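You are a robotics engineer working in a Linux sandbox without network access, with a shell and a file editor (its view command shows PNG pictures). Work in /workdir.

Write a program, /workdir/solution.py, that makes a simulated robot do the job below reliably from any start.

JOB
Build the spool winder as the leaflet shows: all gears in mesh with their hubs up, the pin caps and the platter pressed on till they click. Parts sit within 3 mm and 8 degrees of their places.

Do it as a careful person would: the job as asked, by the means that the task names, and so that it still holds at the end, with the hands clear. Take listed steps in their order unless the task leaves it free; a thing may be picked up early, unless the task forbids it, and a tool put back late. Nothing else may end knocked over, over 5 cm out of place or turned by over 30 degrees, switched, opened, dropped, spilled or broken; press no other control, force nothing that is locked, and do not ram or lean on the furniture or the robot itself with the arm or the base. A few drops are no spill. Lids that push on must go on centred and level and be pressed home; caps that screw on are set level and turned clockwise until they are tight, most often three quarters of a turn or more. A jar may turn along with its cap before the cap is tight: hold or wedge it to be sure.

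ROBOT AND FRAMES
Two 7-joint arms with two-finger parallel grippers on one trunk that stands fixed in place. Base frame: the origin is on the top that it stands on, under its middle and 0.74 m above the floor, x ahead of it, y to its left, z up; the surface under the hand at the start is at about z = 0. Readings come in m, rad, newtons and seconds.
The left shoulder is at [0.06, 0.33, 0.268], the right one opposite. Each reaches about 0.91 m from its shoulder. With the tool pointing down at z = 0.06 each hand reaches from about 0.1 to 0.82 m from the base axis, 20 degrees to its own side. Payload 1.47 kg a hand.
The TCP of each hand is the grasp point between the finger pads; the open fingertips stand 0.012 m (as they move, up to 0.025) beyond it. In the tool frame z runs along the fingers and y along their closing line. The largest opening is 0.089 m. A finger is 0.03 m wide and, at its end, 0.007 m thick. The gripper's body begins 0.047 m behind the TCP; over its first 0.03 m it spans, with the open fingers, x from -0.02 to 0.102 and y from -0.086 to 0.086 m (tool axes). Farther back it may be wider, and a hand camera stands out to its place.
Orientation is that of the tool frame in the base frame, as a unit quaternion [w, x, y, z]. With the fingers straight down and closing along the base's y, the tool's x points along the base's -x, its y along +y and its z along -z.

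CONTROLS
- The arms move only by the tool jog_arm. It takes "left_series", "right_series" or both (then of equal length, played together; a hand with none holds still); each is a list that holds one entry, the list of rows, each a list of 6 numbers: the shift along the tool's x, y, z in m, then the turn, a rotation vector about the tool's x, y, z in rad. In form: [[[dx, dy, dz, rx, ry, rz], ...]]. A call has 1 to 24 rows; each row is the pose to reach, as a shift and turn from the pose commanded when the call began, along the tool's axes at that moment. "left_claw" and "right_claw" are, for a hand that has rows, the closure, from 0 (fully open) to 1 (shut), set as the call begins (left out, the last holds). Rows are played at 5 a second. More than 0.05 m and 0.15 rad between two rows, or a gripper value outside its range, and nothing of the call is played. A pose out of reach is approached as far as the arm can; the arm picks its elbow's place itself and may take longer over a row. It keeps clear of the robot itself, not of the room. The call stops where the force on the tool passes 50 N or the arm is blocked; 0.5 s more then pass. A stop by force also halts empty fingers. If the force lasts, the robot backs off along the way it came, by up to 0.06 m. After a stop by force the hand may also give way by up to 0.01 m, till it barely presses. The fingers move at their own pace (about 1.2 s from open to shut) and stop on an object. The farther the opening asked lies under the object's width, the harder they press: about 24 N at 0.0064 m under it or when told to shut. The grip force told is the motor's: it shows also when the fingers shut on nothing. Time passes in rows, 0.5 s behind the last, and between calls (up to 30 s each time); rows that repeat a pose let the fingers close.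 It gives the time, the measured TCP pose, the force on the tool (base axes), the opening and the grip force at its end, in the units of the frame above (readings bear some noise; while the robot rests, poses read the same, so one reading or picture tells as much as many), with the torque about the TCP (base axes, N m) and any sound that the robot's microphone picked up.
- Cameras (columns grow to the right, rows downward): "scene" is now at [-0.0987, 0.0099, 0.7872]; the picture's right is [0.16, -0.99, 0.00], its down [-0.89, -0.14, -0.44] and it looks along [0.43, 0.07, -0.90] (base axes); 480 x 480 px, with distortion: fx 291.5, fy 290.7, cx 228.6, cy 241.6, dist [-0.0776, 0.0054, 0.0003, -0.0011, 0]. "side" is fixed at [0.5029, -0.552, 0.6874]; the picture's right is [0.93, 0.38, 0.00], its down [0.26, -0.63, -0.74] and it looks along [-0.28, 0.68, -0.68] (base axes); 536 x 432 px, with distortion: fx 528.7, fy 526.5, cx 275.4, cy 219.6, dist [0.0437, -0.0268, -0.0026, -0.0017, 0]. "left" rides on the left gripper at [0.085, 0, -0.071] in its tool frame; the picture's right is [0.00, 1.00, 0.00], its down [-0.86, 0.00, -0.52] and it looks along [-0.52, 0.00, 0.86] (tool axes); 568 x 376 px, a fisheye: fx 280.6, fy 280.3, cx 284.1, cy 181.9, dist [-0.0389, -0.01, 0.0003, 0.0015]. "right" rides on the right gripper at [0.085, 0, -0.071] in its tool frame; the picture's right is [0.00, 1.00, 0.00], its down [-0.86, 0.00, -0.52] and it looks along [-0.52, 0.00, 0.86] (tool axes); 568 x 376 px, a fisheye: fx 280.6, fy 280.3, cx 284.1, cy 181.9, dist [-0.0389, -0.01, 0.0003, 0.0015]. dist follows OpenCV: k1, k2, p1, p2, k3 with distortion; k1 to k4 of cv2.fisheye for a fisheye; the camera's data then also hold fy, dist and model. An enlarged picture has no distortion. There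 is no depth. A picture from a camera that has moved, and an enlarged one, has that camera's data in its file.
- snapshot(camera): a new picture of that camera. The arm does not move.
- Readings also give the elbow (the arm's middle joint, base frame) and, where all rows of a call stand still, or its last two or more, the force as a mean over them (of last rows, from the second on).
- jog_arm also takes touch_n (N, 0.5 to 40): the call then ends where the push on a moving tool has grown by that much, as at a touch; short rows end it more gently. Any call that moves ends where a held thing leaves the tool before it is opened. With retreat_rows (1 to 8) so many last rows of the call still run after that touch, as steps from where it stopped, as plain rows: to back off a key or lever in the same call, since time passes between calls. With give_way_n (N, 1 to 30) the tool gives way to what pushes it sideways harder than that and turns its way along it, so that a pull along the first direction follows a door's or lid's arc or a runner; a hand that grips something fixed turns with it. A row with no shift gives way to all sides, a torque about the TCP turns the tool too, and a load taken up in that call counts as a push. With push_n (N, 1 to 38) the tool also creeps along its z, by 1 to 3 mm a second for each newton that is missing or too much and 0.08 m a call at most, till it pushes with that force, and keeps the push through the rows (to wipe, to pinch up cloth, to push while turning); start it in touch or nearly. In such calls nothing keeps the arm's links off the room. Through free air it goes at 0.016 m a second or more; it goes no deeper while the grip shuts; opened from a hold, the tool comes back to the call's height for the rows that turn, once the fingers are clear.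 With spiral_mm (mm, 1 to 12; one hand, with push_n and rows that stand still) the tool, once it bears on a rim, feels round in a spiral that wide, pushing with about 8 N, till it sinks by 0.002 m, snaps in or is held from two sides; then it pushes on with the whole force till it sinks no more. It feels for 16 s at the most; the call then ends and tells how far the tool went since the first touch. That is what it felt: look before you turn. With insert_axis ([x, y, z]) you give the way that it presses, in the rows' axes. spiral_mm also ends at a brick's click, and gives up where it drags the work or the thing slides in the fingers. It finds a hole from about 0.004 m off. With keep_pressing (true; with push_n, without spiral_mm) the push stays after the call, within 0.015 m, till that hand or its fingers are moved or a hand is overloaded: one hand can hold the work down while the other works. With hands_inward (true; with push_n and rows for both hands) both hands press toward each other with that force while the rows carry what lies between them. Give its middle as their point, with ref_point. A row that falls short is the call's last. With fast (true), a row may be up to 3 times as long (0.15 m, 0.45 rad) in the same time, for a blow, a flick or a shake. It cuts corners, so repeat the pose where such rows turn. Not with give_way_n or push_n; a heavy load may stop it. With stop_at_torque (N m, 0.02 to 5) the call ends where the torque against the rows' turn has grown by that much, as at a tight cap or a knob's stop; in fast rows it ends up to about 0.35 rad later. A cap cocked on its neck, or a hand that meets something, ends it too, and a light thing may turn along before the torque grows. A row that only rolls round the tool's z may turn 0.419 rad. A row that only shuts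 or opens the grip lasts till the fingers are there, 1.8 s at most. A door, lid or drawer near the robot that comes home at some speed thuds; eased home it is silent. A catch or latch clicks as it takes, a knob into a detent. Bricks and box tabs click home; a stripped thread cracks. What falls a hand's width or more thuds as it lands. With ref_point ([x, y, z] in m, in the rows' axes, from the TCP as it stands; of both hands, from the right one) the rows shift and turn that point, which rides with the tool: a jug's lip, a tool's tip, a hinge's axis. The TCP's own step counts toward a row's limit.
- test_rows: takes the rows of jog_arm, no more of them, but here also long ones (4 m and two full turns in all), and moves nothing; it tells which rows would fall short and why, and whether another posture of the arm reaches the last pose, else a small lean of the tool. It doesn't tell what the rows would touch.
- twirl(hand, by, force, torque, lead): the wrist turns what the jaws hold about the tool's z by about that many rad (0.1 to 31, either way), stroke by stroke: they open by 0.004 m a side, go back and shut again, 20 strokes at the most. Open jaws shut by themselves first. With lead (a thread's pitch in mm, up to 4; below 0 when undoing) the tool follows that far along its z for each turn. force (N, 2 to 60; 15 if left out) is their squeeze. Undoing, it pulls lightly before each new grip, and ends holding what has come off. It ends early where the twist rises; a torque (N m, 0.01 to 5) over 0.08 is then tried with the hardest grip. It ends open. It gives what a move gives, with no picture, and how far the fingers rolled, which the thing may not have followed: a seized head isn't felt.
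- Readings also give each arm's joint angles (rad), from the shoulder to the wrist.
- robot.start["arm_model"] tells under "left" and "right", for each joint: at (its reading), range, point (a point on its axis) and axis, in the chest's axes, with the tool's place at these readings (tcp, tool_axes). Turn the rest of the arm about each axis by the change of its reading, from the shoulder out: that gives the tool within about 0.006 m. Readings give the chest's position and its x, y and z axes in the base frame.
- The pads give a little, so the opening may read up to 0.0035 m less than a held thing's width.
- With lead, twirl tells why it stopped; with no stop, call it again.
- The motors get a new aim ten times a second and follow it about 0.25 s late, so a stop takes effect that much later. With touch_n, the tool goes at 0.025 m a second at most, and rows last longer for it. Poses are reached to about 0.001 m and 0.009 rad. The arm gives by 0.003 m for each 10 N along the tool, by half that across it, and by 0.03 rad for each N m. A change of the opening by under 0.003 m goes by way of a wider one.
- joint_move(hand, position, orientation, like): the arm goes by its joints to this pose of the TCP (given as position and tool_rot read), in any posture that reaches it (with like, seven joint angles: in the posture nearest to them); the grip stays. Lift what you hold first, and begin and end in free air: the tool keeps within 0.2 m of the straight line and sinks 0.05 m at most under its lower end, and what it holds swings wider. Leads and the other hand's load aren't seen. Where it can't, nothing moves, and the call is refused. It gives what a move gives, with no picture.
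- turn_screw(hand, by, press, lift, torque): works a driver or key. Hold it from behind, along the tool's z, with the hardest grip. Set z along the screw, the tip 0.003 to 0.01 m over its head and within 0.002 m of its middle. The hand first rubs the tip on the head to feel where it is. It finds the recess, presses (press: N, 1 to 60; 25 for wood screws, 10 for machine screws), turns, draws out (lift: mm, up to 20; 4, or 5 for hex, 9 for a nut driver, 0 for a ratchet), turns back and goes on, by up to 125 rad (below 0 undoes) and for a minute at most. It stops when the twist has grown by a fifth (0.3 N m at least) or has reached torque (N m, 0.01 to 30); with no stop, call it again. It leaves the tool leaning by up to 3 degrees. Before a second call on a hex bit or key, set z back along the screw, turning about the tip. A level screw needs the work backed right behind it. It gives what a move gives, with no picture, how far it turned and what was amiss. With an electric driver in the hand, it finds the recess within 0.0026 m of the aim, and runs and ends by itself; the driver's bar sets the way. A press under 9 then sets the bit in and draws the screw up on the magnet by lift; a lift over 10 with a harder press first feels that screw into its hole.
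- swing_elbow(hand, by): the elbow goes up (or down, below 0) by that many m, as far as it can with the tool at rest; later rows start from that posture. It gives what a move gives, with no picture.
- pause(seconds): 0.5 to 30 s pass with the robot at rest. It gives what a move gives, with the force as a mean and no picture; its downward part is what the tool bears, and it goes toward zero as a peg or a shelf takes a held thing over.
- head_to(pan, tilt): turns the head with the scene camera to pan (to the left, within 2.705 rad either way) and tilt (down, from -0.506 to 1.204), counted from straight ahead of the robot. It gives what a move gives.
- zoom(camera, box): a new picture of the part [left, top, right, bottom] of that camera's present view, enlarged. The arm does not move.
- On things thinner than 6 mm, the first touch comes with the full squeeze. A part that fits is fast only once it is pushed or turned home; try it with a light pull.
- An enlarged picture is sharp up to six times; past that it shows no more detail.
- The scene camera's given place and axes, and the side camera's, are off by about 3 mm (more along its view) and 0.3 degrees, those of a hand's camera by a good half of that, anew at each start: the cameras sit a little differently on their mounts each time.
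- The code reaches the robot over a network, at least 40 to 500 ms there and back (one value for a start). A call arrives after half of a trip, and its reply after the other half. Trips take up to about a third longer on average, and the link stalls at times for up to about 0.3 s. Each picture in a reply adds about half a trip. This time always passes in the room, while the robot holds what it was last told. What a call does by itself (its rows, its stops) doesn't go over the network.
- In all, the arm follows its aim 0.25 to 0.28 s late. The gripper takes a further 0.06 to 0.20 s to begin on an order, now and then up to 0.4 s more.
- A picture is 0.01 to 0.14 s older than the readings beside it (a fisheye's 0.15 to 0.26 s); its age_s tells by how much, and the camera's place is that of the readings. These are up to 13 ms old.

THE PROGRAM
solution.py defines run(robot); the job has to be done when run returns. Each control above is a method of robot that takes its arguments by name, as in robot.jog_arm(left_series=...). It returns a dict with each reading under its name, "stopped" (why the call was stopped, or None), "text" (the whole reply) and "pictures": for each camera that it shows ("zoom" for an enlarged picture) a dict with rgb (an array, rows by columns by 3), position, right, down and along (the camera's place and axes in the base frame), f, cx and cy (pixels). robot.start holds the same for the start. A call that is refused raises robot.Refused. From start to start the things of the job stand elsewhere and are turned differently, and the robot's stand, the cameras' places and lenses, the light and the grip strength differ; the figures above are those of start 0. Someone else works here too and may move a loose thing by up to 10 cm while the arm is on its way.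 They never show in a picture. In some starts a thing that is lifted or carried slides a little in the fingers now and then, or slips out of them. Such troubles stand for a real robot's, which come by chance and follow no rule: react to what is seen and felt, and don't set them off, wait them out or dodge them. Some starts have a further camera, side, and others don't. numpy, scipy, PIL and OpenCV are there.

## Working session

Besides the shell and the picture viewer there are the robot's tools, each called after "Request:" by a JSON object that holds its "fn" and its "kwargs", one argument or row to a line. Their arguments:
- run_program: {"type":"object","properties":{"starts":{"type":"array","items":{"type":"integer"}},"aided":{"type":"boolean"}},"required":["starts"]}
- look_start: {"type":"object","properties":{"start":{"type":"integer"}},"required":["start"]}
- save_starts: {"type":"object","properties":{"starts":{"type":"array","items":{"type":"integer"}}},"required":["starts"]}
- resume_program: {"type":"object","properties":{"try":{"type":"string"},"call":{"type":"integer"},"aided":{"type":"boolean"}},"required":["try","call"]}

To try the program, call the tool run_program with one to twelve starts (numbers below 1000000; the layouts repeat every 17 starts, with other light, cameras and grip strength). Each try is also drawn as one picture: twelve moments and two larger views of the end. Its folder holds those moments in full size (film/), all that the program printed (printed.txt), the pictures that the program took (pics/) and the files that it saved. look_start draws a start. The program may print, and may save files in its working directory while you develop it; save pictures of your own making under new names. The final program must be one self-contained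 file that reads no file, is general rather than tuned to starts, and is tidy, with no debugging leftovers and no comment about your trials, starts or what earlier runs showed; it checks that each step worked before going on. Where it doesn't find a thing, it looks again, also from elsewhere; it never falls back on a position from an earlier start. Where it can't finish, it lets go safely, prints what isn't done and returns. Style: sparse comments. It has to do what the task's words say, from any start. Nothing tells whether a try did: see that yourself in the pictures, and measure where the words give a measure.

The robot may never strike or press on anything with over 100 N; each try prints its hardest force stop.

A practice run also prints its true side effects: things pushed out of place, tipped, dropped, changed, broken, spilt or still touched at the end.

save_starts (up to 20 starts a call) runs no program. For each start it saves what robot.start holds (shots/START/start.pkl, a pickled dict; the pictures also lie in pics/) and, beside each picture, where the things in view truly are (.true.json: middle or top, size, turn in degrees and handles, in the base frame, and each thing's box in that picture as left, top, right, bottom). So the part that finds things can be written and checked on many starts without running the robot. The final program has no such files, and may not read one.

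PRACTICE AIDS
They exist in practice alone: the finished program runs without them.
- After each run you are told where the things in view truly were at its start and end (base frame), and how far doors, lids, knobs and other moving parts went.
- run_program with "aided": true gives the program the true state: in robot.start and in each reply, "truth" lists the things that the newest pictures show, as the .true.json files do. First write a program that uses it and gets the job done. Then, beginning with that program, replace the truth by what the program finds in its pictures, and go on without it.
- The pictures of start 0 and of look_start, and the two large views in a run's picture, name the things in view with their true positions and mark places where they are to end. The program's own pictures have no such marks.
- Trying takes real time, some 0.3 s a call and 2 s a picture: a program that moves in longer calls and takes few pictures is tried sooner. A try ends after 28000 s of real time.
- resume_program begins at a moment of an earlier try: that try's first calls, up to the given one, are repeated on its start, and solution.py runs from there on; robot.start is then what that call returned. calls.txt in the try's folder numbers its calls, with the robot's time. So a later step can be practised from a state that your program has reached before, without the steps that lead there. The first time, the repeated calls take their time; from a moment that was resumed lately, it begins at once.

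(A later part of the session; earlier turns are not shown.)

```bash
cd /workdir && cat src/50_bench.py src/60_survey.py
```

```text
# ---------------------------------------------------------------- what stands where, and ways round it

HOVER = 0.17

Stance = namedtuple("Stance", "cost arm goal joints opening width", defaults=[0])


def above(goal):
    return goal @ shift(-Z * max(HOVER - goal[2, 3], 0.03))


def cheapest(stances):
    return min(stances, key=lambda stance: stance.cost)


def nearest(poses, pose):
    return min(poses, key=lambda other: norm(origin(other) - origin(pose)) + 0.05 * abs(other - pose)[:3, :3].sum())


class Part:
    def __init__(self, shape, pose):
        self.shape, self.pose = shape, pose

    def middle(self):
        return apply(self.pose, self.shape.middle)

    def stands(self):
        return tilt_of(self.pose) < 0.1 and self.pose[2, 3] < 5 * MM

    def is_propped(self):
        return min(abs(self.shape.lowest(self.pose) - level) for level in (0, DECK)) > 3 * MM

    def obstacles(self):
        if self.shape is BASE:
            deck = box(self.pose, (-DECK_HALF, -DECK_HALF, 0), (DECK_HALF, DECK_HALF, DECK))
            knob = box(self.pose, (0, 0.028, 0), (DECK_HALF + 12 * MM, 0.052, 0.045))
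            pins = [post(pin, 4 * MM, PIN_TOP) for pin in apply(self.pose, PINS)]
            return [deck, knob, post(origin(self.pose), 2.5 * MM, SHAFT_TOP), *pins]
        if tilt_of(self.pose) > 0.2:
            return [cluster([self.middle()], self.shape.reach)]
        return [post(origin(self.pose), radius, height) for radius, height in self.shape.bulk]

    def distance(self, points):
        return np.min([obstacle(points) for obstacle in self.obstacles()], 0)


class Bench:
    """The arms and the things on the table. The poses of fitted parts are kept in the base's frame."""

    def __init__(self, link):
        self.link, self.arms = link, [Arm(link, side) for side in SHOULDERS]
        self.base, self.loose, self.fitted = None, [], []
        self.random, self.whim = np.random.default_rng(0), 0.0
        self.latest, self.snags = None, []
        # Until the room is seen, the arms stay high and within their own width.
        self.bounds = [enclosure((-0.45, -0.8, -1), (2, 0.49, 2)), box(np.eye(4), (0.45, -2, 0), (2, 2, 0.28))]

    def things(self):
        built = [Part(part.shape, self.base.pose @ part.pose) for part in self.fitted]
        return self.loose + built + ([self.base] if self.base else [])

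    def space(self, points, ignore=None):
        return np.min([thing.distance(points) for thing in self.things() if thing is not ignore], 0)

    def other(self, arm):
        return self.arms[arm is self.arms[0]]

    def gaps(self, arm, q, hand, ignore=None):
        """The room (obstacle, posture) left round an arm, in units of a comfortable distance."""
        obstacles = [TABLE, *MAST, *self.bounds, *resting_arm(self.other(arm).shoulder, self.other(arm).rest)]
        obstacles += [thing.distance for thing in self.things() if thing is not ignore]
        centres, radii = arm_balls(arm.shoulder, q, hand)
        distances = np.array([own_gaps(arm.shoulder, centres, radii)] + [obstacle(centres) for obstacle in obstacles])
        return ((distances - radii) / (3 * MM + radii / 4)).min(-1)

    def stance(self, arm, goals, opening, ignore=None, surcharge=lambda goal: 0.0):
        """The easiest of some tool poses to come down to, with the joint angles from which to do so."""
        options = [(goal, surcharge(goal), q) for goal in goals for q in postures(arm.shoulder, above(goal))]
        if not options:
            return Stance(np.inf, arm, None, None, opening)
        goals, cost, high = map(np.array, zip(*options))
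        low, sound = jogged(arm.shoulder, high, goals[:, :3, 3])
        cost[~sound] = np.inf
        cost[sound] += strain(low[sound]) + strain(high[sound])
        cost += 0.1 * norm(high - arm.joints) + self.whim * self.random.random(len(goals))
        cost += 4 * np.arccos(np.minimum(-goals[:, 2, 2], 1))
        for snag in self.snags:
            cost += 15 * (snag.arm is arm) * np.exp(-norm((high - snag.joints) * [2, 2, 2, 2, 2, 2, 0.3]) ** 2)
            cost += 10 * np.exp(-5 * ((goals - snag.goal) ** 2).sum((1, 2)))
        for q in (low, high):
            left = np.isfinite(cost)
            if left.any():
                gaps = self.gaps(arm, q[left], hand_balls(opening), ignore)
                cost[left] += np.where(gaps > 0, 6 * np.exp(-abs(gaps)), np.inf).sum(0)
        return Stance(cost.min(), arm, goals[cost.argmin()], high[cost.argmin()], opening)

    def easiest(self, *task):
        return cheapest(self.stance(arm, *task) for arm in self.arms)

    def route(self, arm, goal, direct):
        """Postures that lead clear of everything to a goal; ways grow at random from both ends till they meet."""
        hand = hand_balls(arm.opening)
        if arm.load:
            rim = heading(np.arange(12) * np.pi / 6) * max(arm.load.shape.radius - 0.01, 0) + Z * 0.01
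            hand = np.vstack([hand, np.c_[apply(arm.grasp, rim), np.full(12, 0.012)]])
        needed = np.minimum(self.gaps(arm, np.array([arm.joints, goal]), hand).min(1) - 0.1, 1)

        def clear(a, b):
            path = np.linspace(a, b, 3 + int(abs(a - b).max() / 0.06))
            return is_direct(arm.shoulder, legs(a, b)) and (self.gaps(arm, path, hand).min(1) > needed).all()

        if direct and clear(arm.joints, goal):
            return [goal]
        outward, inward = [[arm.joints]], [[goal]]
        for attempt in range(600):
            ways, others = (outward, inward) if attempt % 2 else (inward, outward)
            blend = self.random.dirichlet([1, 1, 1]) @ [arm.joints, goal, PARKED]
            via = np.clip(blend + self.random.normal(0, min(attempt / 150, 0.8), 7), LOWEST + 0.2, HIGHEST - 0.2)
            way, other = (min(side, key=lambda way: norm(way[-1] - via) + len(way) / 2) for side in (ways, others))
            via = way[-1] + (via - way[-1]) * self.random.choice([1, 0.3])
            if clear(way[-1], via):
                ways.append([*way, via])
                if clear(other[-1], via):
                    return [*way, via, *other[::-1]][::1 if ways is outward else -1][1:]
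        raise Refusal(f"no way was found for the {arm.side} arm")

    def travel(self, arm, goal):
        refused = []
        while len(refused) < 5 and sum(np.allclose(joints, goal) for joints in refused) < 2:
            route = self.route(arm, goal, direct=not refused)
            try:
                for stop in route:
                    for joints in legs(arm.joints, stop)[1:]:
                        before = arm.joints
                        arm.swing(joints)
                return
            except Refusal:
                refused.append(joints)
            except Bump:
                arm.swing(before)
                raise
        raise Refusal(f"the {arm.side} arm declines the way")

    def park(self, arm, joints):
        if abs(arm.joints - joints).max() > 0.3:
            self.travel(arm, joints)

    def approach(self, stance):
        if not np.isfinite(stance.cost):
            raise Blocked("no hand can get at the place")
        other = self.other(stance.arm)
        self.park(other, other.rest)
        self.latest = stance
        self.travel(stance.arm, stance.joints)


# ---------------------------------------------------------------- looking

KIT = [BASE, PLATTER, RING, SUN, *[PLANET] * 3, *[CAP] * 3, *[BUSH] * 3]
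SURE = {BASE: 0.4, PLATTER: 0.3, RING: 0.28, SUN: 0.2, PLANET: 0.2, CAP: 0.36, BUSH: 0.3}  # quality of a true fit
TILE = 0.18
TILES = [AHEAD + (x, y, 0) for y in (-0.13, 0.13, -0.39, 0.39) for x in (0.09, -0.19)]


class Scene(Bench):
    """Keeps what is known of the bench in step with the pictures."""

    def __init__(self, link):
        super().__init__(link)
        self.cameras = [Camera(link, name) for name in ("scene", "side") if name in link.start["pictures"]]
        self.cameras[1:1] = [arm.camera for arm in self.arms]
        self.room, self.base_known = None, False
        self.fall, self.doubts = None, []  # where a part last fell, and where parts were sought in vain

    def look(self, camera, point, radius):
        screens = [(thing.shape, thing.pose) for thing in (self.things() if self.base_known else self.loose)]
        for arm in self.arms:
            screens += [arm.fingers()] + ([(arm.load.shape, arm.pose @ arm.grasp)] if arm.load else [])
        return camera.look(point, radius, screens)

    def missing(self):
        known = [part.shape for part in self.loose + self.fitted + [arm.load for arm in self.arms if arm.load]]
        known += [BASE] * self.base_known
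        return [shape for shape in SURE if known.count(shape) < KIT.count(shape)]

    def stand_back(self):
        for arm in sorted(self.arms, key=lambda arm: arm.pose[2, 3]):
            self.park(arm, PARKED)

    def see_room(self):
        self.stand_back()
        self.room = Room(self.cameras[0].look(AHEAD, 0.6))
        self.bounds = self.room.obstacles

    def survey(self):
        """Looks for what is missing: from afar, then with the arms drawn back, then from close by.

        A part that fell is only looked for from close by, where it shows which way up it lies.
        """
        fall, self.fall = None if self.fall is None else origin(self.fall) * (1, 1, 0), None
        if fall is None:
            self.scan_table()
        if fall is None and self.missing():
            self.stand_back()
            for arm, opening in zip(self.arms, (WIDEST, 0)):
                if not arm.load:
                    arm.jog(opening=opening)
            self.scan_table()
        places = [origin(self.base.pose), *TILES] if self.base else TILES
        for middle in places if fall is None else sorted([fall, *places], key=lambda place: norm(place - fall)):
            if self.missing():
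                with suppress(Refusal):
                    self.hunt(middle)

    def hunt(self, middle):
        """Brings a hand's camera over a part of the table and takes in what is missing, however it lies."""
        goals = [downward(middle + Z * 0.25 + heading(yaw) * 0.06, yaw) for yaw in np.arange(8) * np.pi / 4]
        stance = cheapest(self.stance(arm, goals, arm.opening) for arm in self.arms)
        self.approach(stance)
        camera = stance.arm.camera
        if self.base_known and norm(origin(self.base.pose) - middle) < 0.1:
            with suppress(Trouble):
                self.see_base(stance.arm, 10 * MM)
        if not self.base_known:
            self.scan(camera, middle, TILE, [BASE])
        view = self.look(camera, middle, TILE)
        for shape in self.missing() if self.base_known else ():
            for point in islice(filter(self.room.is_free, spots(view, shape, middle, TILE)), 5):
                if shape in self.missing():
                    self.inspect(camera, shape, point + shape.middle)

    def inspect(self, camera, shape, middle):
        """Takes in a part that shows at a point of the table: it may rest there, lean on something or lie on the base."""
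        view = self.look(camera, middle, min(3.3 * shape.reach, 0.12))
        raised = view.on_level(view.project(middle), DECK + 0.01 + shape.height / 2)
        pose, quality = locate_fallen(view, shape, middle, propped=False)
        on_base = self.base.distance(raised) < 0.045
        if quality < SURE[shape] + 0.15 and (on_base or self.space(middle) < 2 * shape.reach):
            other = locate_fallen(view, shape, raised if on_base else middle, propped=True)
            if self.space(apply(other[0], shape.middle)) < shape.reach + 0.01:
                pose, quality = best_fit([(pose, quality), (other[0], other[1] - 0.07)])
        if quality < SURE[shape] + 0.04 or not has_paint(view, shape, pose):
            return
        if shape is BUSH and pose[2, 2] < 0:
            pose = pose @ turn_about(shape.middle, X * np.pi)
        if tilt_of(pose) < 0.08:
            pose = upright(origin(pose), yaw_of(pose))
        for level in (0, DECK):
            if abs(shape.lowest(pose) - level + 3 * MM) < 8 * MM:
                pose = onto(level, shape, pose, origin(view.pose))
        part = Part(shape, pose)
        twins = [thing for thing in self.things() if thing.shape is shape]
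        if shape.lowest(pose) > -MM and all(norm(twin.middle() - part.middle()) > 0.9 * shape.reach for twin in twins):
            self.loose.append(part)

    def scan_table(self):
        for camera, middle in product(self.cameras, [None, *TILES]):
            with suppress(Trouble):
                if middle is None and not self.base_known:
                    self.scan(camera, AHEAD, 0.45, [BASE])
                elif middle is not None and self.missing():
                    self.scan(camera, middle, TILE)

    def scan(self, camera, middle, radius, shapes=SURE):
        """Takes in the missing things that a camera shows on a part of the table."""
        view = self.look(camera, middle, radius)
        for shape in shapes:
            for point in spots(view, shape, middle, radius) if shape in self.missing() else ():
                if shape in self.missing() and self.has_room(shape, point):
                    with suppress(Trouble):
                        self.identify(camera, view, shape, point)

    def has_room(self, shape, point):
        others = self.things() if self.base_known else self.loose
        gaps = [thing.distance(point + Z * 5 * MM) for thing in others if thing.shape.radius >= shape.radius]
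        return self.room.is_free(point) and min(gaps, default=1) > shape.radius / 2

    def identify(self, camera, view, shape, point):
        """Checks by its outline, and then in a closer picture, that a patch of colour is the thing sought."""
        pose, quality = locate(view, shape, upright(point), 10 * MM + shape.radius / (3 if shape is RING else 7), min(shape.pitch / 2, np.pi / 4))
        if quality < 0.6 * SURE[shape]:
            return
        view = self.look(camera, apply(pose, shape.middle), max(1.3 * shape.reach, 0.1 * norm(origin(view.pose) - point)))
        if shape is BASE:
            turned = [pose @ turn(Z * k * np.pi / 2) for k in range(4)]
            pose, quality = best_fit(locate(view, self.assembly(), start, 2 * MM, 0.03) for start in turned)
        else:
            pose, quality = locate(view, shape, pose, 2 * MM)
        if quality < SURE[shape] or view.exposure(shape, pose) < 0.5 or not self.has_room(shape, origin(pose)):
            return
        pose[2, 3] = point[2]
        if shape is BASE:
            self.base, self.base_known = Part(shape, pose), True
        else:
            self.loose.append(Part(shape, pose))

    def assembly(self):
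        return Assembly(BASE, [(part.shape, part.pose) for part in self.fitted if part.shape in (CAP, RING, PLATTER)])

    def forget(self, part):
        """Has a part looked for anew; from close by if it has fallen or was sought there in vain before."""
        self.loose.remove(part)
        if not part.stands() or any(norm(doubt - part.middle()) < 0.02 for doubt in self.doubts):
            self.fall = part.pose
        self.doubts.append(part.middle())

    def see_part(self, arm, part, span):
        shape = part.shape
        view = self.look(arm.camera, part.middle(), shape.reach + span + 8 * MM)
        spread = leeway(shape, height=0.3 * MM) if part.stands() else freedom(part.is_propped()) / 2
        pose, quality = track(view, shape, part.pose, span, shape.pitch / 2, spread)
        if quality < 0.8 * SURE[shape]:
            self.forget(part)
            raise Trouble(f"the {shape.name} is no longer where it was")
        if part.stands():
            pose[2, 3] = part.pose[2, 3]
        part.pose = pose

    def see_base(self, arm, span):
        """Measures the base from close by; its known height also tells how high the camera sits."""
        view = self.look(arm.camera, apply(self.base.pose, Z * DECK), 0.1 + span)
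        pose, quality = locate(view, self.assembly(), self.base.pose, span, 0.04, 2 * MM)
        if quality < 0.8 * SURE[BASE]:
            self.base_known = False
            raise Trouble("the base is no longer where it was")
        arm.height_errors.append(np.median(arm.height_errors or 0) + pose[2, 3])
        arm.place_camera()
        view.pose[2, 3], pose[2, 3] = arm.camera.pose[2, 3], 0
        self.base.pose = refine(view, self.assembly(), pose, leeway(BASE))[0]
        for part in self.fitted:
            if part.shape in (SUN, PLANET):
                pose, quality = locate(view, part.shape, self.base.pose @ part.pose, MM)
                if quality > SURE[part.shape]:
                    part.pose = inverse(self.base.pose) @ pose
        return view

    def see_load(self, arm, slide=3 * MM):
        """Measures the load in the fingers; its height is in doubt only if it has shifted in the picture."""
        shape, before = arm.load.shape, arm.pose @ arm.grasp
        view = self.look(arm.camera, apply(before, shape.middle), shape.reach + 12 * MM)
        pose, quality = track(view, shape, before, 7 * MM, shape.pitch / 4, leeway(shape, tilt=0.02))
        if slide and (norm(origin(pose - before)) > 0.7 * MM or quality < SURE[shape]):
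            pose, quality = refine(view, shape, pose, leeway(shape, slide, slide, 0.1))
        if quality < 0.45 * SURE[shape]:
            raise Trouble(f"the {shape.name} does not sit in the fingers as it did")
        arm.grasp = inverse(arm.pose) @ pose
```

```bash
cd /workdir && cat src/65_handle.py src/70_job.py
```

```text
# ---------------------------------------------------------------- handling

YAWS = np.radians(np.arange(0, 360, 15))
ROOMY, SLACK = 12 * MM, 5 * MM  # how much wider than a part the fingers open to take it and to let it go
AWKWARD = 12  # the cost of a stance from which a detour is better
LEANS = np.radians([0, -1, 1, -16, 16, -32, 32])
LEAN_BACK = 0.62  # as far as the hand can lean toward its camera over the table
PINCHES = [(0.8, 10), (0.6, 10), (0.3, 11), (0, 11), (0, 0), (0, -11), (-0.3, -11), (-0.55, -10)]  # lean, mm off middle


def grips(shape, pose, leans=(0,)):
    """Tool poses that grip a part from its top; a leaning hand holds it near the pads' lower corner."""
    poses = []
    for lean, yaw, side in product(leans, YAWS + bearing(pose[2]), {shape.grip_offset, -shape.grip_offset}):
        tips = pose @ downward(Z * (shape.grip_height + 7 * MM * abs(np.sin(lean))), yaw, lean)
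        poses.append(tips @ shift([8 * MM * np.sign(lean), side, -fingertip(shape.grip_width)]))
    return poses


def holds(part):
    """Widths of a part, each with tool poses that grip it so: from its top, across it or from end to end."""
    shape, axis = part.shape, part.pose[:3, 2]
    if tilt_of(part.pose) < 1.1:
        yield shape.grip_width, grips(shape, part.pose, LEANS)
    if tilt_of(part.pose) > 0.3 and shape.is_small:
        yaws = YAWS + bearing(axis)
        skew = abs(heading(yaws + np.pi / 2) @ axis)
        for width, height, fitting in ((2 * shape.radius, shape.bulk[0, 1], skew < 0.45), (shape.height, shape.height, skew > 0.97)):
            yield width, [downward(apply(part.pose, Z * height / 2), yaw, lean) @ shift([aside * MM, 0, 2 * MM - fingertip(width)])
                          for yaw, (lean, aside) in product(yaws[fitting], PINCHES)]


def landing(shape, grasp):
    """The tilt at which a load comes to rest once the hand has turned it as far toward upright as it can."""
    return min(shape.rests, key=lambda rest: abs(np.pi - tilt_of(grasp) - LEAN_BACK + 0.2 - rest))


def release_pose(arm):
    """The tool pose that leaves the load at the origin, as upright and as low as the hand can bring it."""
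    shape, tool, balls = arm.load.shape, inverse(arm.grasp), hand_balls(arm.grip)
    axis = np.cross(Z, tool[:3, 2] + 1e-6 * tool[:3, 0])
    tool = turn(axis / norm(axis) * max(np.pi - tilt_of(tool) - LEAN_BACK, landing(shape, arm.grasp))) @ tool
    tips = (apply(tool, balls[:, :3])[:, 2] - balls[:, 3]).min() - 2.5 * MM
    return shift(-Z * min(shape.lowest(tool @ arm.grasp), tips)) @ tool


def rise(arm):
    if arm.pose[2, 3] < HOVER - 0.015:
        arm.move(arm.aim @ shift(-Z * 0.02), step=5 * MM)
        arm.move(above(arm.aim), step=0.02)


def let_go(arm, width):
    arm.load = None
    arm.jog(opening=width + SLACK)


class Handler(Scene):
    """Takes things up and puts them down."""

    def any_grip(self, part):
        """A stance to take up a part that is only to be set down again, nearer to upright if it has fallen."""
        def surcharge(goal):
            grasp = inverse(goal) @ part.pose
            futile = landing(part.shape, grasp) > max(tilt_of(part.pose) - 0.3, 0)
            return 14 * futile + 30 * abs(grasp[1, 2]) * norm(grasp[::2, 2]) + 200 * abs(grasp[0, 3])

        stances = []
        for (width, goals), room in product(holds(part), (ROOMY, SLACK)):
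            stance = self.easiest(goals, width + room, part, surcharge)
            stances.append(stance._replace(cost=stance.cost + 12 * (room == SLACK), width=width))
        return cheapest(stances)

    def pick(self, part, stance):
        arm, shape, planned = stance.arm, part.shape, part.middle()

        def goal():
            return shift(part.middle() - planned) @ stance.goal

        self.approach(stance)
        self.see_part(arm, part, 12 * MM)
        clear = shape.reach if shape.is_small and not part.stands() else shape.height - shape.grip_height
        care = {} if part.stands() else {"touch_n": 5}
        arm.move(goal() @ shift(-Z * (clear + 8 * MM)), step=0.015, opening=stance.opening, **care)
        self.see_part(arm, part, 3 * MM if part.stands() else 6 * MM)
        arm.move(goal(), step=4 * MM, touch_n=5)
        arm.jog(opening=0)
        if abs(arm.opening - stance.width) > 4 * MM:
            self.forget(part)
            arm.jog(opening=stance.opening)
            raise Trouble(f"the fingers missed the {shape.name}")
        self.loose.remove(part)
        self.link.clicked = False
        arm.load, arm.grasp, arm.grip = part, inverse(arm.pose) @ part.pose, arm.opening
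        if part.stands():
            self.see_load(arm, slide=0)
        else:
            arm.move(shift(Z * 0.02) @ arm.aim, step=4 * MM)
        arm.move(above(arm.aim), step=0.02)
        return arm

    def set_down(self, arm, takers):
        """Leaves the load on a free spot of the mat where one of some arms can take it up again."""
        shape, room, tool = arm.load.shape, self.room, release_pose(arm)
        width = arm.grip or 2 * shape.reach
        grid = np.array(list(product(np.arange(room.near + 0.03, room.far - 0.04, 0.03),
                                     np.arange(room.right + 0.06, room.left - 0.06, 0.03), [0])))
        space = self.space(grid + Z * 5 * MM) - shape.radius
        options = []
        for point in grid[np.argsort(self.random.random(len(grid)) * 0.02 - np.minimum(space, 0.05))[:16]]:
            stance = self.stance(arm, [upright(point, yaw) @ tool for yaw in YAWS[::2]], width + SLACK)
            if np.isfinite(stance.cost):
                left, goals = stance.goal @ arm.grasp, grips(shape, shift(point))[::3]
                if landing(shape, arm.grasp):
                    goals = [downward(point + Z * 0.03, bearing(-left[:3, 2]), PINCHES[0][0])]
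                again = cheapest(self.stance(taker, goals, width + ROOMY) for taker in takers)
                stance = stance._replace(cost=stance.cost + min(again.cost, 50))
            options.append(stance)
        stance = cheapest(options)
        self.approach(stance)
        arm.move(shift(Z * 0.015) @ stance.goal, step=0.015)
        arm.jog(shift(-Z * 0.03) @ arm.aim, step=1.5 * MM, touch_n=3)
        if not arm.stopped:
            raise Trouble("no support was felt")
        part = Part(shape, stance.goal @ arm.grasp)
        let_go(arm, width)
        rise(arm)
        return part

    def recover(self, part):
        """Sets a fallen part down in the open, or draws it there with shut fingers if they cannot get round it."""
        shape, grip = part.shape, self.any_grip(part)
        top = part.middle() * (1, 1, 2) - Z * shape.lowest(part.pose)
        goals = [downward(top, yaw, lean) @ shift([(aside + 6 * lean) * MM, 0, -fingertip(0)])
                 for yaw, (lean, aside) in product(YAWS, PINCHES)]
        rake = self.easiest(goals, 0, part)
        if grip.cost < rake.cost + 50 or not shape.is_small:
            self.fall = self.set_down(self.pick(part, grip), self.arms).pose
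            return
        self.approach(rake)
        arm, planned = rake.arm, part.middle()
        self.see_part(arm, part, 12 * MM)
        moves = heading(YAWS) * 0.02
        ways = np.array([part.middle() + moves / 4, part.middle() + moves, origin(rake.goal) - Z * 0.02 + moves])
        obstacles = [*self.bounds, *MAST, *map(column, SHOULDERS.values())]
        obstacles += [obstacle for thing in self.things() if thing is not part for obstacle in thing.obstacles()]
        crowding = sum(np.exp(-obstacle(ways) / 0.01).sum(0) for obstacle in obstacles)
        arm.move(shift(part.middle() - planned + Z * 0.01) @ rake.goal, step=8 * MM, opening=0, touch_n=5)
        self.forget(part)
        arm.jog(shift(-Z * 0.015) @ arm.aim, step=1.5 * MM, touch_n=3)
        arm.jog(shift(moves[crowding.argmin()]) @ arm.aim, step=MM, push_n=3)
        rise(arm)

    def way_for_base(self):
        """The slide that best frees the parts near the base; what lies under it passes between its side walls."""
        lying = [(part.middle(), part.shape.radius) for part in self.loose if part.middle()[2] < DECK]
        lying += [(self.base.middle(), DECK_HALF)] * bool(self.missing())
        points, radii = map(np.array, zip(*lying))
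        under = self.base.distance(points) < 0
        fixed = [*self.bounds, MAST[0], *map(column, SHOULDERS.values())]
        options = []
        for way in heading(yaw_of(self.base.pose) + YAWS[::12 if under.any() else 2]):
            for move in np.outer(np.arange(0.02, 0.2, 0.01), way):
                middle, spaces = self.base.middle() + move, self.base.distance(points - move) - radii
                room = min(obstacle(middle) for obstacle in fixed) - BASE.radius
                if min([room, middle[0] - 0.1, *spaces[~under]]) < 5 * MM:
                    break
                options.append((move, np.minimum(spaces, 0.05).sum() + min(room, 0.15) / 3 - norm(move) / 10))
        if not options:
            raise Trouble("the base is hemmed in")
        return shift(best_fit(options)[0])

    def drag_base(self):
        """Slides the base to where there is more room, by the pin that will turn it least."""
        def lever(goal):
            return 500 * abs(np.cross(origin(goal - planned), origin(move))[2]) / norm(origin(move))

        planned, move = self.base.pose, self.way_for_base()
        goals = [goal for pin in PINS for goal in grips(BASE, planned @ shift(pin))]
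        stance = self.easiest(goals, BASE.grip_width + ROOMY, self.base, lever)
        arm = stance.arm
        if not np.isfinite(stance.cost) or self.stance(arm, [move @ stance.goal], 0.02, self.base).cost > 50:
            raise Trouble("the base cannot be moved")
        self.approach(stance)
        self.see_base(arm, 10 * MM)
        arm.move(self.base.pose @ inverse(planned) @ stance.goal, step=5 * MM, opening=stance.opening, touch_n=5)
        arm.jog(opening=0)
        arm.jog(move @ arm.aim, step=5 * MM, touch_n=15)
        self.base_known = False
        let_go(arm, BASE.grip_width)
        rise(arm)


# ---------------------------------------------------------------- the job

Step = namedtuple("Step", "shape seats entry")  # entry: the height at which the part meets what guides it
STEPS = [Step(SUN, [Z * DECK], SHAFT_TOP), Step(BUSH, PINS + Z * DECK, PIN_TOP), Step(PLANET, PINS + Z * DECK, PIN_TOP),
         Step(CAP, PINS + Z * 75 * MM, PIN_TOP), Step(RING, [Z * DECK], 87 * MM), Step(PLATTER, [Z * 82 * MM], 88 * MM)]
HOME = 3 * MM  # how near to its seat a part counts as on


def lower(arm, goal):
    """Feels down to a pose, over the bump of a bevel; returns how far short of it the tool stays."""
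    for _ in range(3):
        before = arm.pose[2, 3]
        arm.jog(shift(-Z * 3 * MM) @ goal, step=2 * MM, touch_n=6)
        if arm.pose[2, 3] < goal[2, 3] + 1.5 * MM or arm.pose[2, 3] > before - MM:
            break
    return arm.pose[2, 3] - goal[2, 3]


def feel_height(arm, rim):
    """A load that has come to stand on a rim tells how far along the camera's line of sight it is."""
    load = arm.pose @ arm.grasp
    if abs(rim - load[2, 3]) < 3.5 * MM:
        arm.grasp = inverse(arm.pose) @ onto(rim, arm.load.shape, load, origin(arm.camera.pose))


def push_home(arm):
    for force in (8, 12, 18):
        if not arm.link.clicked:
            arm.jog(rest=6, push_n=force)
    return arm.link.clicked


def insert(arm, place):
    """Lowers the load onto its seat, twisting a gear whose teeth meet others; tells whether it got there."""
    shape, goal = arm.load.shape, place @ inverse(arm.grasp)
    short = lower(arm, goal)
    for twist in np.array([0.25, -0.25, 0.5]) * shape.pitch if shape in (PLANET, RING) else ():
        if HOME < short < 13 * MM:
            turned = turn_about(origin(place), Z * twist) @ goal
            arm.move(shift(Z * (short + 4 * MM)) @ goal, step=2 * MM)
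            arm.move(shift(Z * (short + 4 * MM)) @ turned)
            short = lower(arm, turned)
    if shape is CAP:
        return arm.link.clicked or short < HOME and push_home(arm)
    return short < HOME or shape is PLATTER and arm.link.clicked


def press(arm, part):
    """Presses the middle of a part's top with the fingertips."""
    opening = part.shape.radius / 5
    top = downward(apply(part.pose, Z * (part.shape.height + fingertip(opening))), yaw_of(arm.aim))
    arm.move(shift(Z * 0.012) @ top, step=8 * MM)
    arm.jog(opening=opening)
    lower(arm, top)
    push_home(arm)
    arm.move(shift(Z * 0.02) @ top, step=4 * MM)


class Builder(Handler):
    def build(self):
        setbacks = 0
        while (step := self.next_step()) and setbacks < 12:
            try:
                self.advance(step)
                setbacks, self.whim, self.snags = 0, 0, []
            except Trouble as trouble:
                print(f"{step.shape.name}: {trouble}")
                kind = type(trouble)
                if kind in (Refusal, Bump) and self.latest:
                    self.snags.append(self.latest)
                self.whim, setbacks = setbacks, setbacks + (3 if kind is Missing else 1)
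                self.back_off(keep=setbacks % 2)
                if (kind is Missing or kind is Blocked and setbacks % 2 == 0) and self.base_known and not self.holder():
                    with suppress(Trouble):
                        self.drag_base()
                    self.back_off(keep=False)
        if not step:
            self.centre()

    def advance(self, step):
        """Fits one more part, after finding what it needs and standing up what has fallen."""
        if not self.room:
            self.see_room()
        for _ in range(6):
            if {BASE, step.shape} & set(self.missing()):
                self.survey()
            if not self.base_known:
                raise Missing("the base was not found")
            fallen = next((part for part in self.loose if not part.stands()), None)
            if self.holder() or not fallen:
                return self.mount(self.holder() or self.fetch(step), step)
            place = nearest(self.places(step), fallen.pose)
            miss = inverse(place) @ fallen.pose
            if fallen.shape is step.shape and norm(origin(miss)) < 6 * MM and norm(rotvec_of(miss)) < 0.14:
                stance = self.easiest(grips(step.shape, place), step.shape.grip_width + SLACK, fallen)
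                self.approach(stance)
                self.see_part(stance.arm, fallen, 6 * MM)
                self.loose.remove(fallen)
                return self.finish(stance.arm, fallen, inverse(self.base.pose) @ place)
            self.recover(fallen)
        raise Trouble("a fallen part would not stand up")

    def back_off(self, keep):
        """Lifts the hands clear. A part that left the pads unfelt may be caught behind them: it is let out on the mat."""
        for arm in self.arms * 2:
            with suppress(Trouble):
                if arm.load and not arm.grip and (arm.stopped or arm.pose[2, 3] < 0.13 or not arm.load.shape.is_small):
                    self.fall = arm.pose
                    let_go(arm, arm.load.shape.grip_width)
                rise(arm)
                if arm.load and not (keep and arm.grip and tilt_of(arm.grasp) > 3):
                    self.fall = self.set_down(arm, self.arms).pose

    def holder(self):
        return next((arm for arm in self.arms if arm.load), None)

    def free_seats(self, step):
        taken = [origin(part.pose) for part in self.fitted if part.shape is step.shape]
        return [seat for seat in step.seats if all(norm(seat - point) > 0.02 for point in taken)]

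    def next_step(self):
        return next((step for step in STEPS if self.free_seats(step)), None)

    def seat_yaws(self, shape):
        """The turns, in the base's frame, at which a part meshes, or has its windows over the caps."""
        def phase(kind):
            return np.angle(sum(np.exp(12j * yaw_of(part.pose)) for part in self.fitted if part.shape is kind)) / 12

        first = {PLANET: -phase(SUN), RING: phase(PLANET) / 3}.get(shape, 0) + shape.pitch / 2
        return first + np.arange(0, 6.28, shape.pitch) if shape.pitch else YAWS

    def places(self, step):
        return [self.base.pose @ upright(seat, yaw) for seat in self.free_seats(step) for yaw in self.seat_yaws(step.shape)]

    def fetch(self, step):
        """Gets a part into a hand that can mount it, by way of a better spot if need be; returns that arm."""
        shape = step.shape
        goals = [grip for seat in self.free_seats(step) for grip in grips(shape, self.base.pose @ shift(seat))]
        mounting = {arm: self.stance(arm, goals, shape.grip_width + SLACK).cost for arm in self.arms}
        mounter = min(mounting, key=mounting.get)
        cost, part, stance = self.best_pick(shape, mounting)
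        if cost > mounting[mounter] + AWKWARD:
            detour = self.any_grip(part)
            if detour.cost + mounting[mounter] + AWKWARD / 2 < cost:
                self.loose.append(self.set_down(self.pick(part, detour), [mounter]))
                cost, part, stance = self.best_pick(shape, mounting)
        return self.pick(part, stance._replace(cost=cost, width=shape.grip_width))

    def best_pick(self, shape, surcharges):
        options = []
        for part, (arm, surcharge) in product(self.loose, surcharges.items()):
            if part.shape is shape:
                stance = self.stance(arm, grips(shape, part.pose), shape.grip_width + ROOMY, part)
                options.append((stance.cost + surcharge, part, stance))
        if not options:
            raise Missing(f"no {shape.name} was found")
        return min(options, key=lambda option: option[0])

    def mount(self, arm, step):
        stance = self.stance(arm, [place @ inverse(arm.grasp) for place in self.places(step)], arm.grip + SLACK)
        self.approach(stance)
        place = self.line_up(arm, step, stance.goal @ arm.grasp, 10 * MM)
        for _ in range(3):
            place = self.line_up(arm, step, place, 3 * MM)
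            if insert(arm, place):
                let_go(arm, arm.grip)
                return self.finish(arm, Part(step.shape, place), inverse(self.base.pose) @ place)
            feel_height(arm, step.entry)
            arm.move(shift(Z * (step.entry + 6 * MM - (arm.pose @ arm.grasp)[2, 3])) @ arm.aim, step=4 * MM)
        raise Trouble(f"the {step.shape.name} did not go on")

    def line_up(self, arm, step, place, span):
        """Holds the load just over its place as the pictures now show both; returns that place."""
        self.see_load(arm)
        self.see_base(arm, span)
        place = nearest(self.places(step), place)
        if step.shape is PLATTER:
            place[:2, 3] = apply(self.base.pose, origin(self.fitted[-1].pose) / 2)[:2]
        arm.move(shift(Z * (step.entry + 6 * MM - place[2, 3])) @ place @ inverse(arm.grasp), step=8 * MM, rest=1)
        return place

    def finish(self, arm, part, seat):
        """Counts a part as fitted if it has clicked where it must, and else if it shows on its seat."""
        shape, snaps = part.shape, part.shape in (CAP, PLATTER)
        if snaps and not self.link.clicked:
            press(arm, part)
        rise(arm)
        if snaps and not self.link.clicked:
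            self.loose.append(part)
            self.pick(part, self.any_grip(part))
            raise Trouble(f"the {shape.name} did not click")
        self.fitted.append(Part(shape, seat))
        view = self.see_base(arm, 4 * MM)
        pose, quality = locate(view, shape, self.base.pose @ seat, shape.radius / 20, shape.pitch / 4, HOME)
        if not snaps and (quality < 0.5 * SURE[shape] or abs(pose[2, 3] - seat[2, 3]) > HOME):
            self.fall = self.base.pose @ self.fitted.pop().pose
            raise Trouble(f"the {shape.name} is not home")
        if shape is RING:
            self.fitted[-1].pose = inverse(self.base.pose) @ locate(view, shape, self.base.pose @ seat, 2 * MM)[0]

    def centre(self):
        """Ring and platter have some play in the mesh: if they are off the middle, they are slid back by the hub."""
        platter = self.fitted[-1]
        for _ in range(3):
            seat = self.base.pose @ shift(Z * platter.pose[2, 3])
            diagonal = [seat @ turn(Z * np.pi / 4) @ grip for grip in grips(PLATTER, np.eye(4))[::6]]
            stance = self.easiest(diagonal, PLATTER.grip_width + ROOMY)
            self.approach(stance)
            arm = stance.arm
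            view = self.see_base(arm, 4 * MM)
            deck = locate(view, BASE, self.base.pose, 2 * MM, 0)[0]
            pose = locate(view, PLATTER, self.base.pose @ platter.pose, 4 * MM)[0]
            off = origin(pose - deck) * (1, 1, 0)
            if norm(off) < HOME / 2:
                return
            arm.move(shift(origin(pose - seat) * (1, 1, 0)) @ stance.goal, step=5 * MM, opening=stance.opening, touch_n=5)
            arm.jog(opening=0)
            arm.jog(shift(-off) @ arm.aim, step=0.5 * MM, rest=2)
            let_go(arm, PLATTER.grip_width)
            rise(arm)


def run(robot):
    builder = Builder(Link(robot))
    try:
        builder.build()
    except Exception as error:
        print(f"stopped by {error!r}")
    builder.back_off(keep=False)
    with suppress(Trouble):
        builder.stand_back()
    for step in STEPS:
        if left := len(builder.free_seats(step)):
            print(f"not done: {left} x {step.shape.name}")
```

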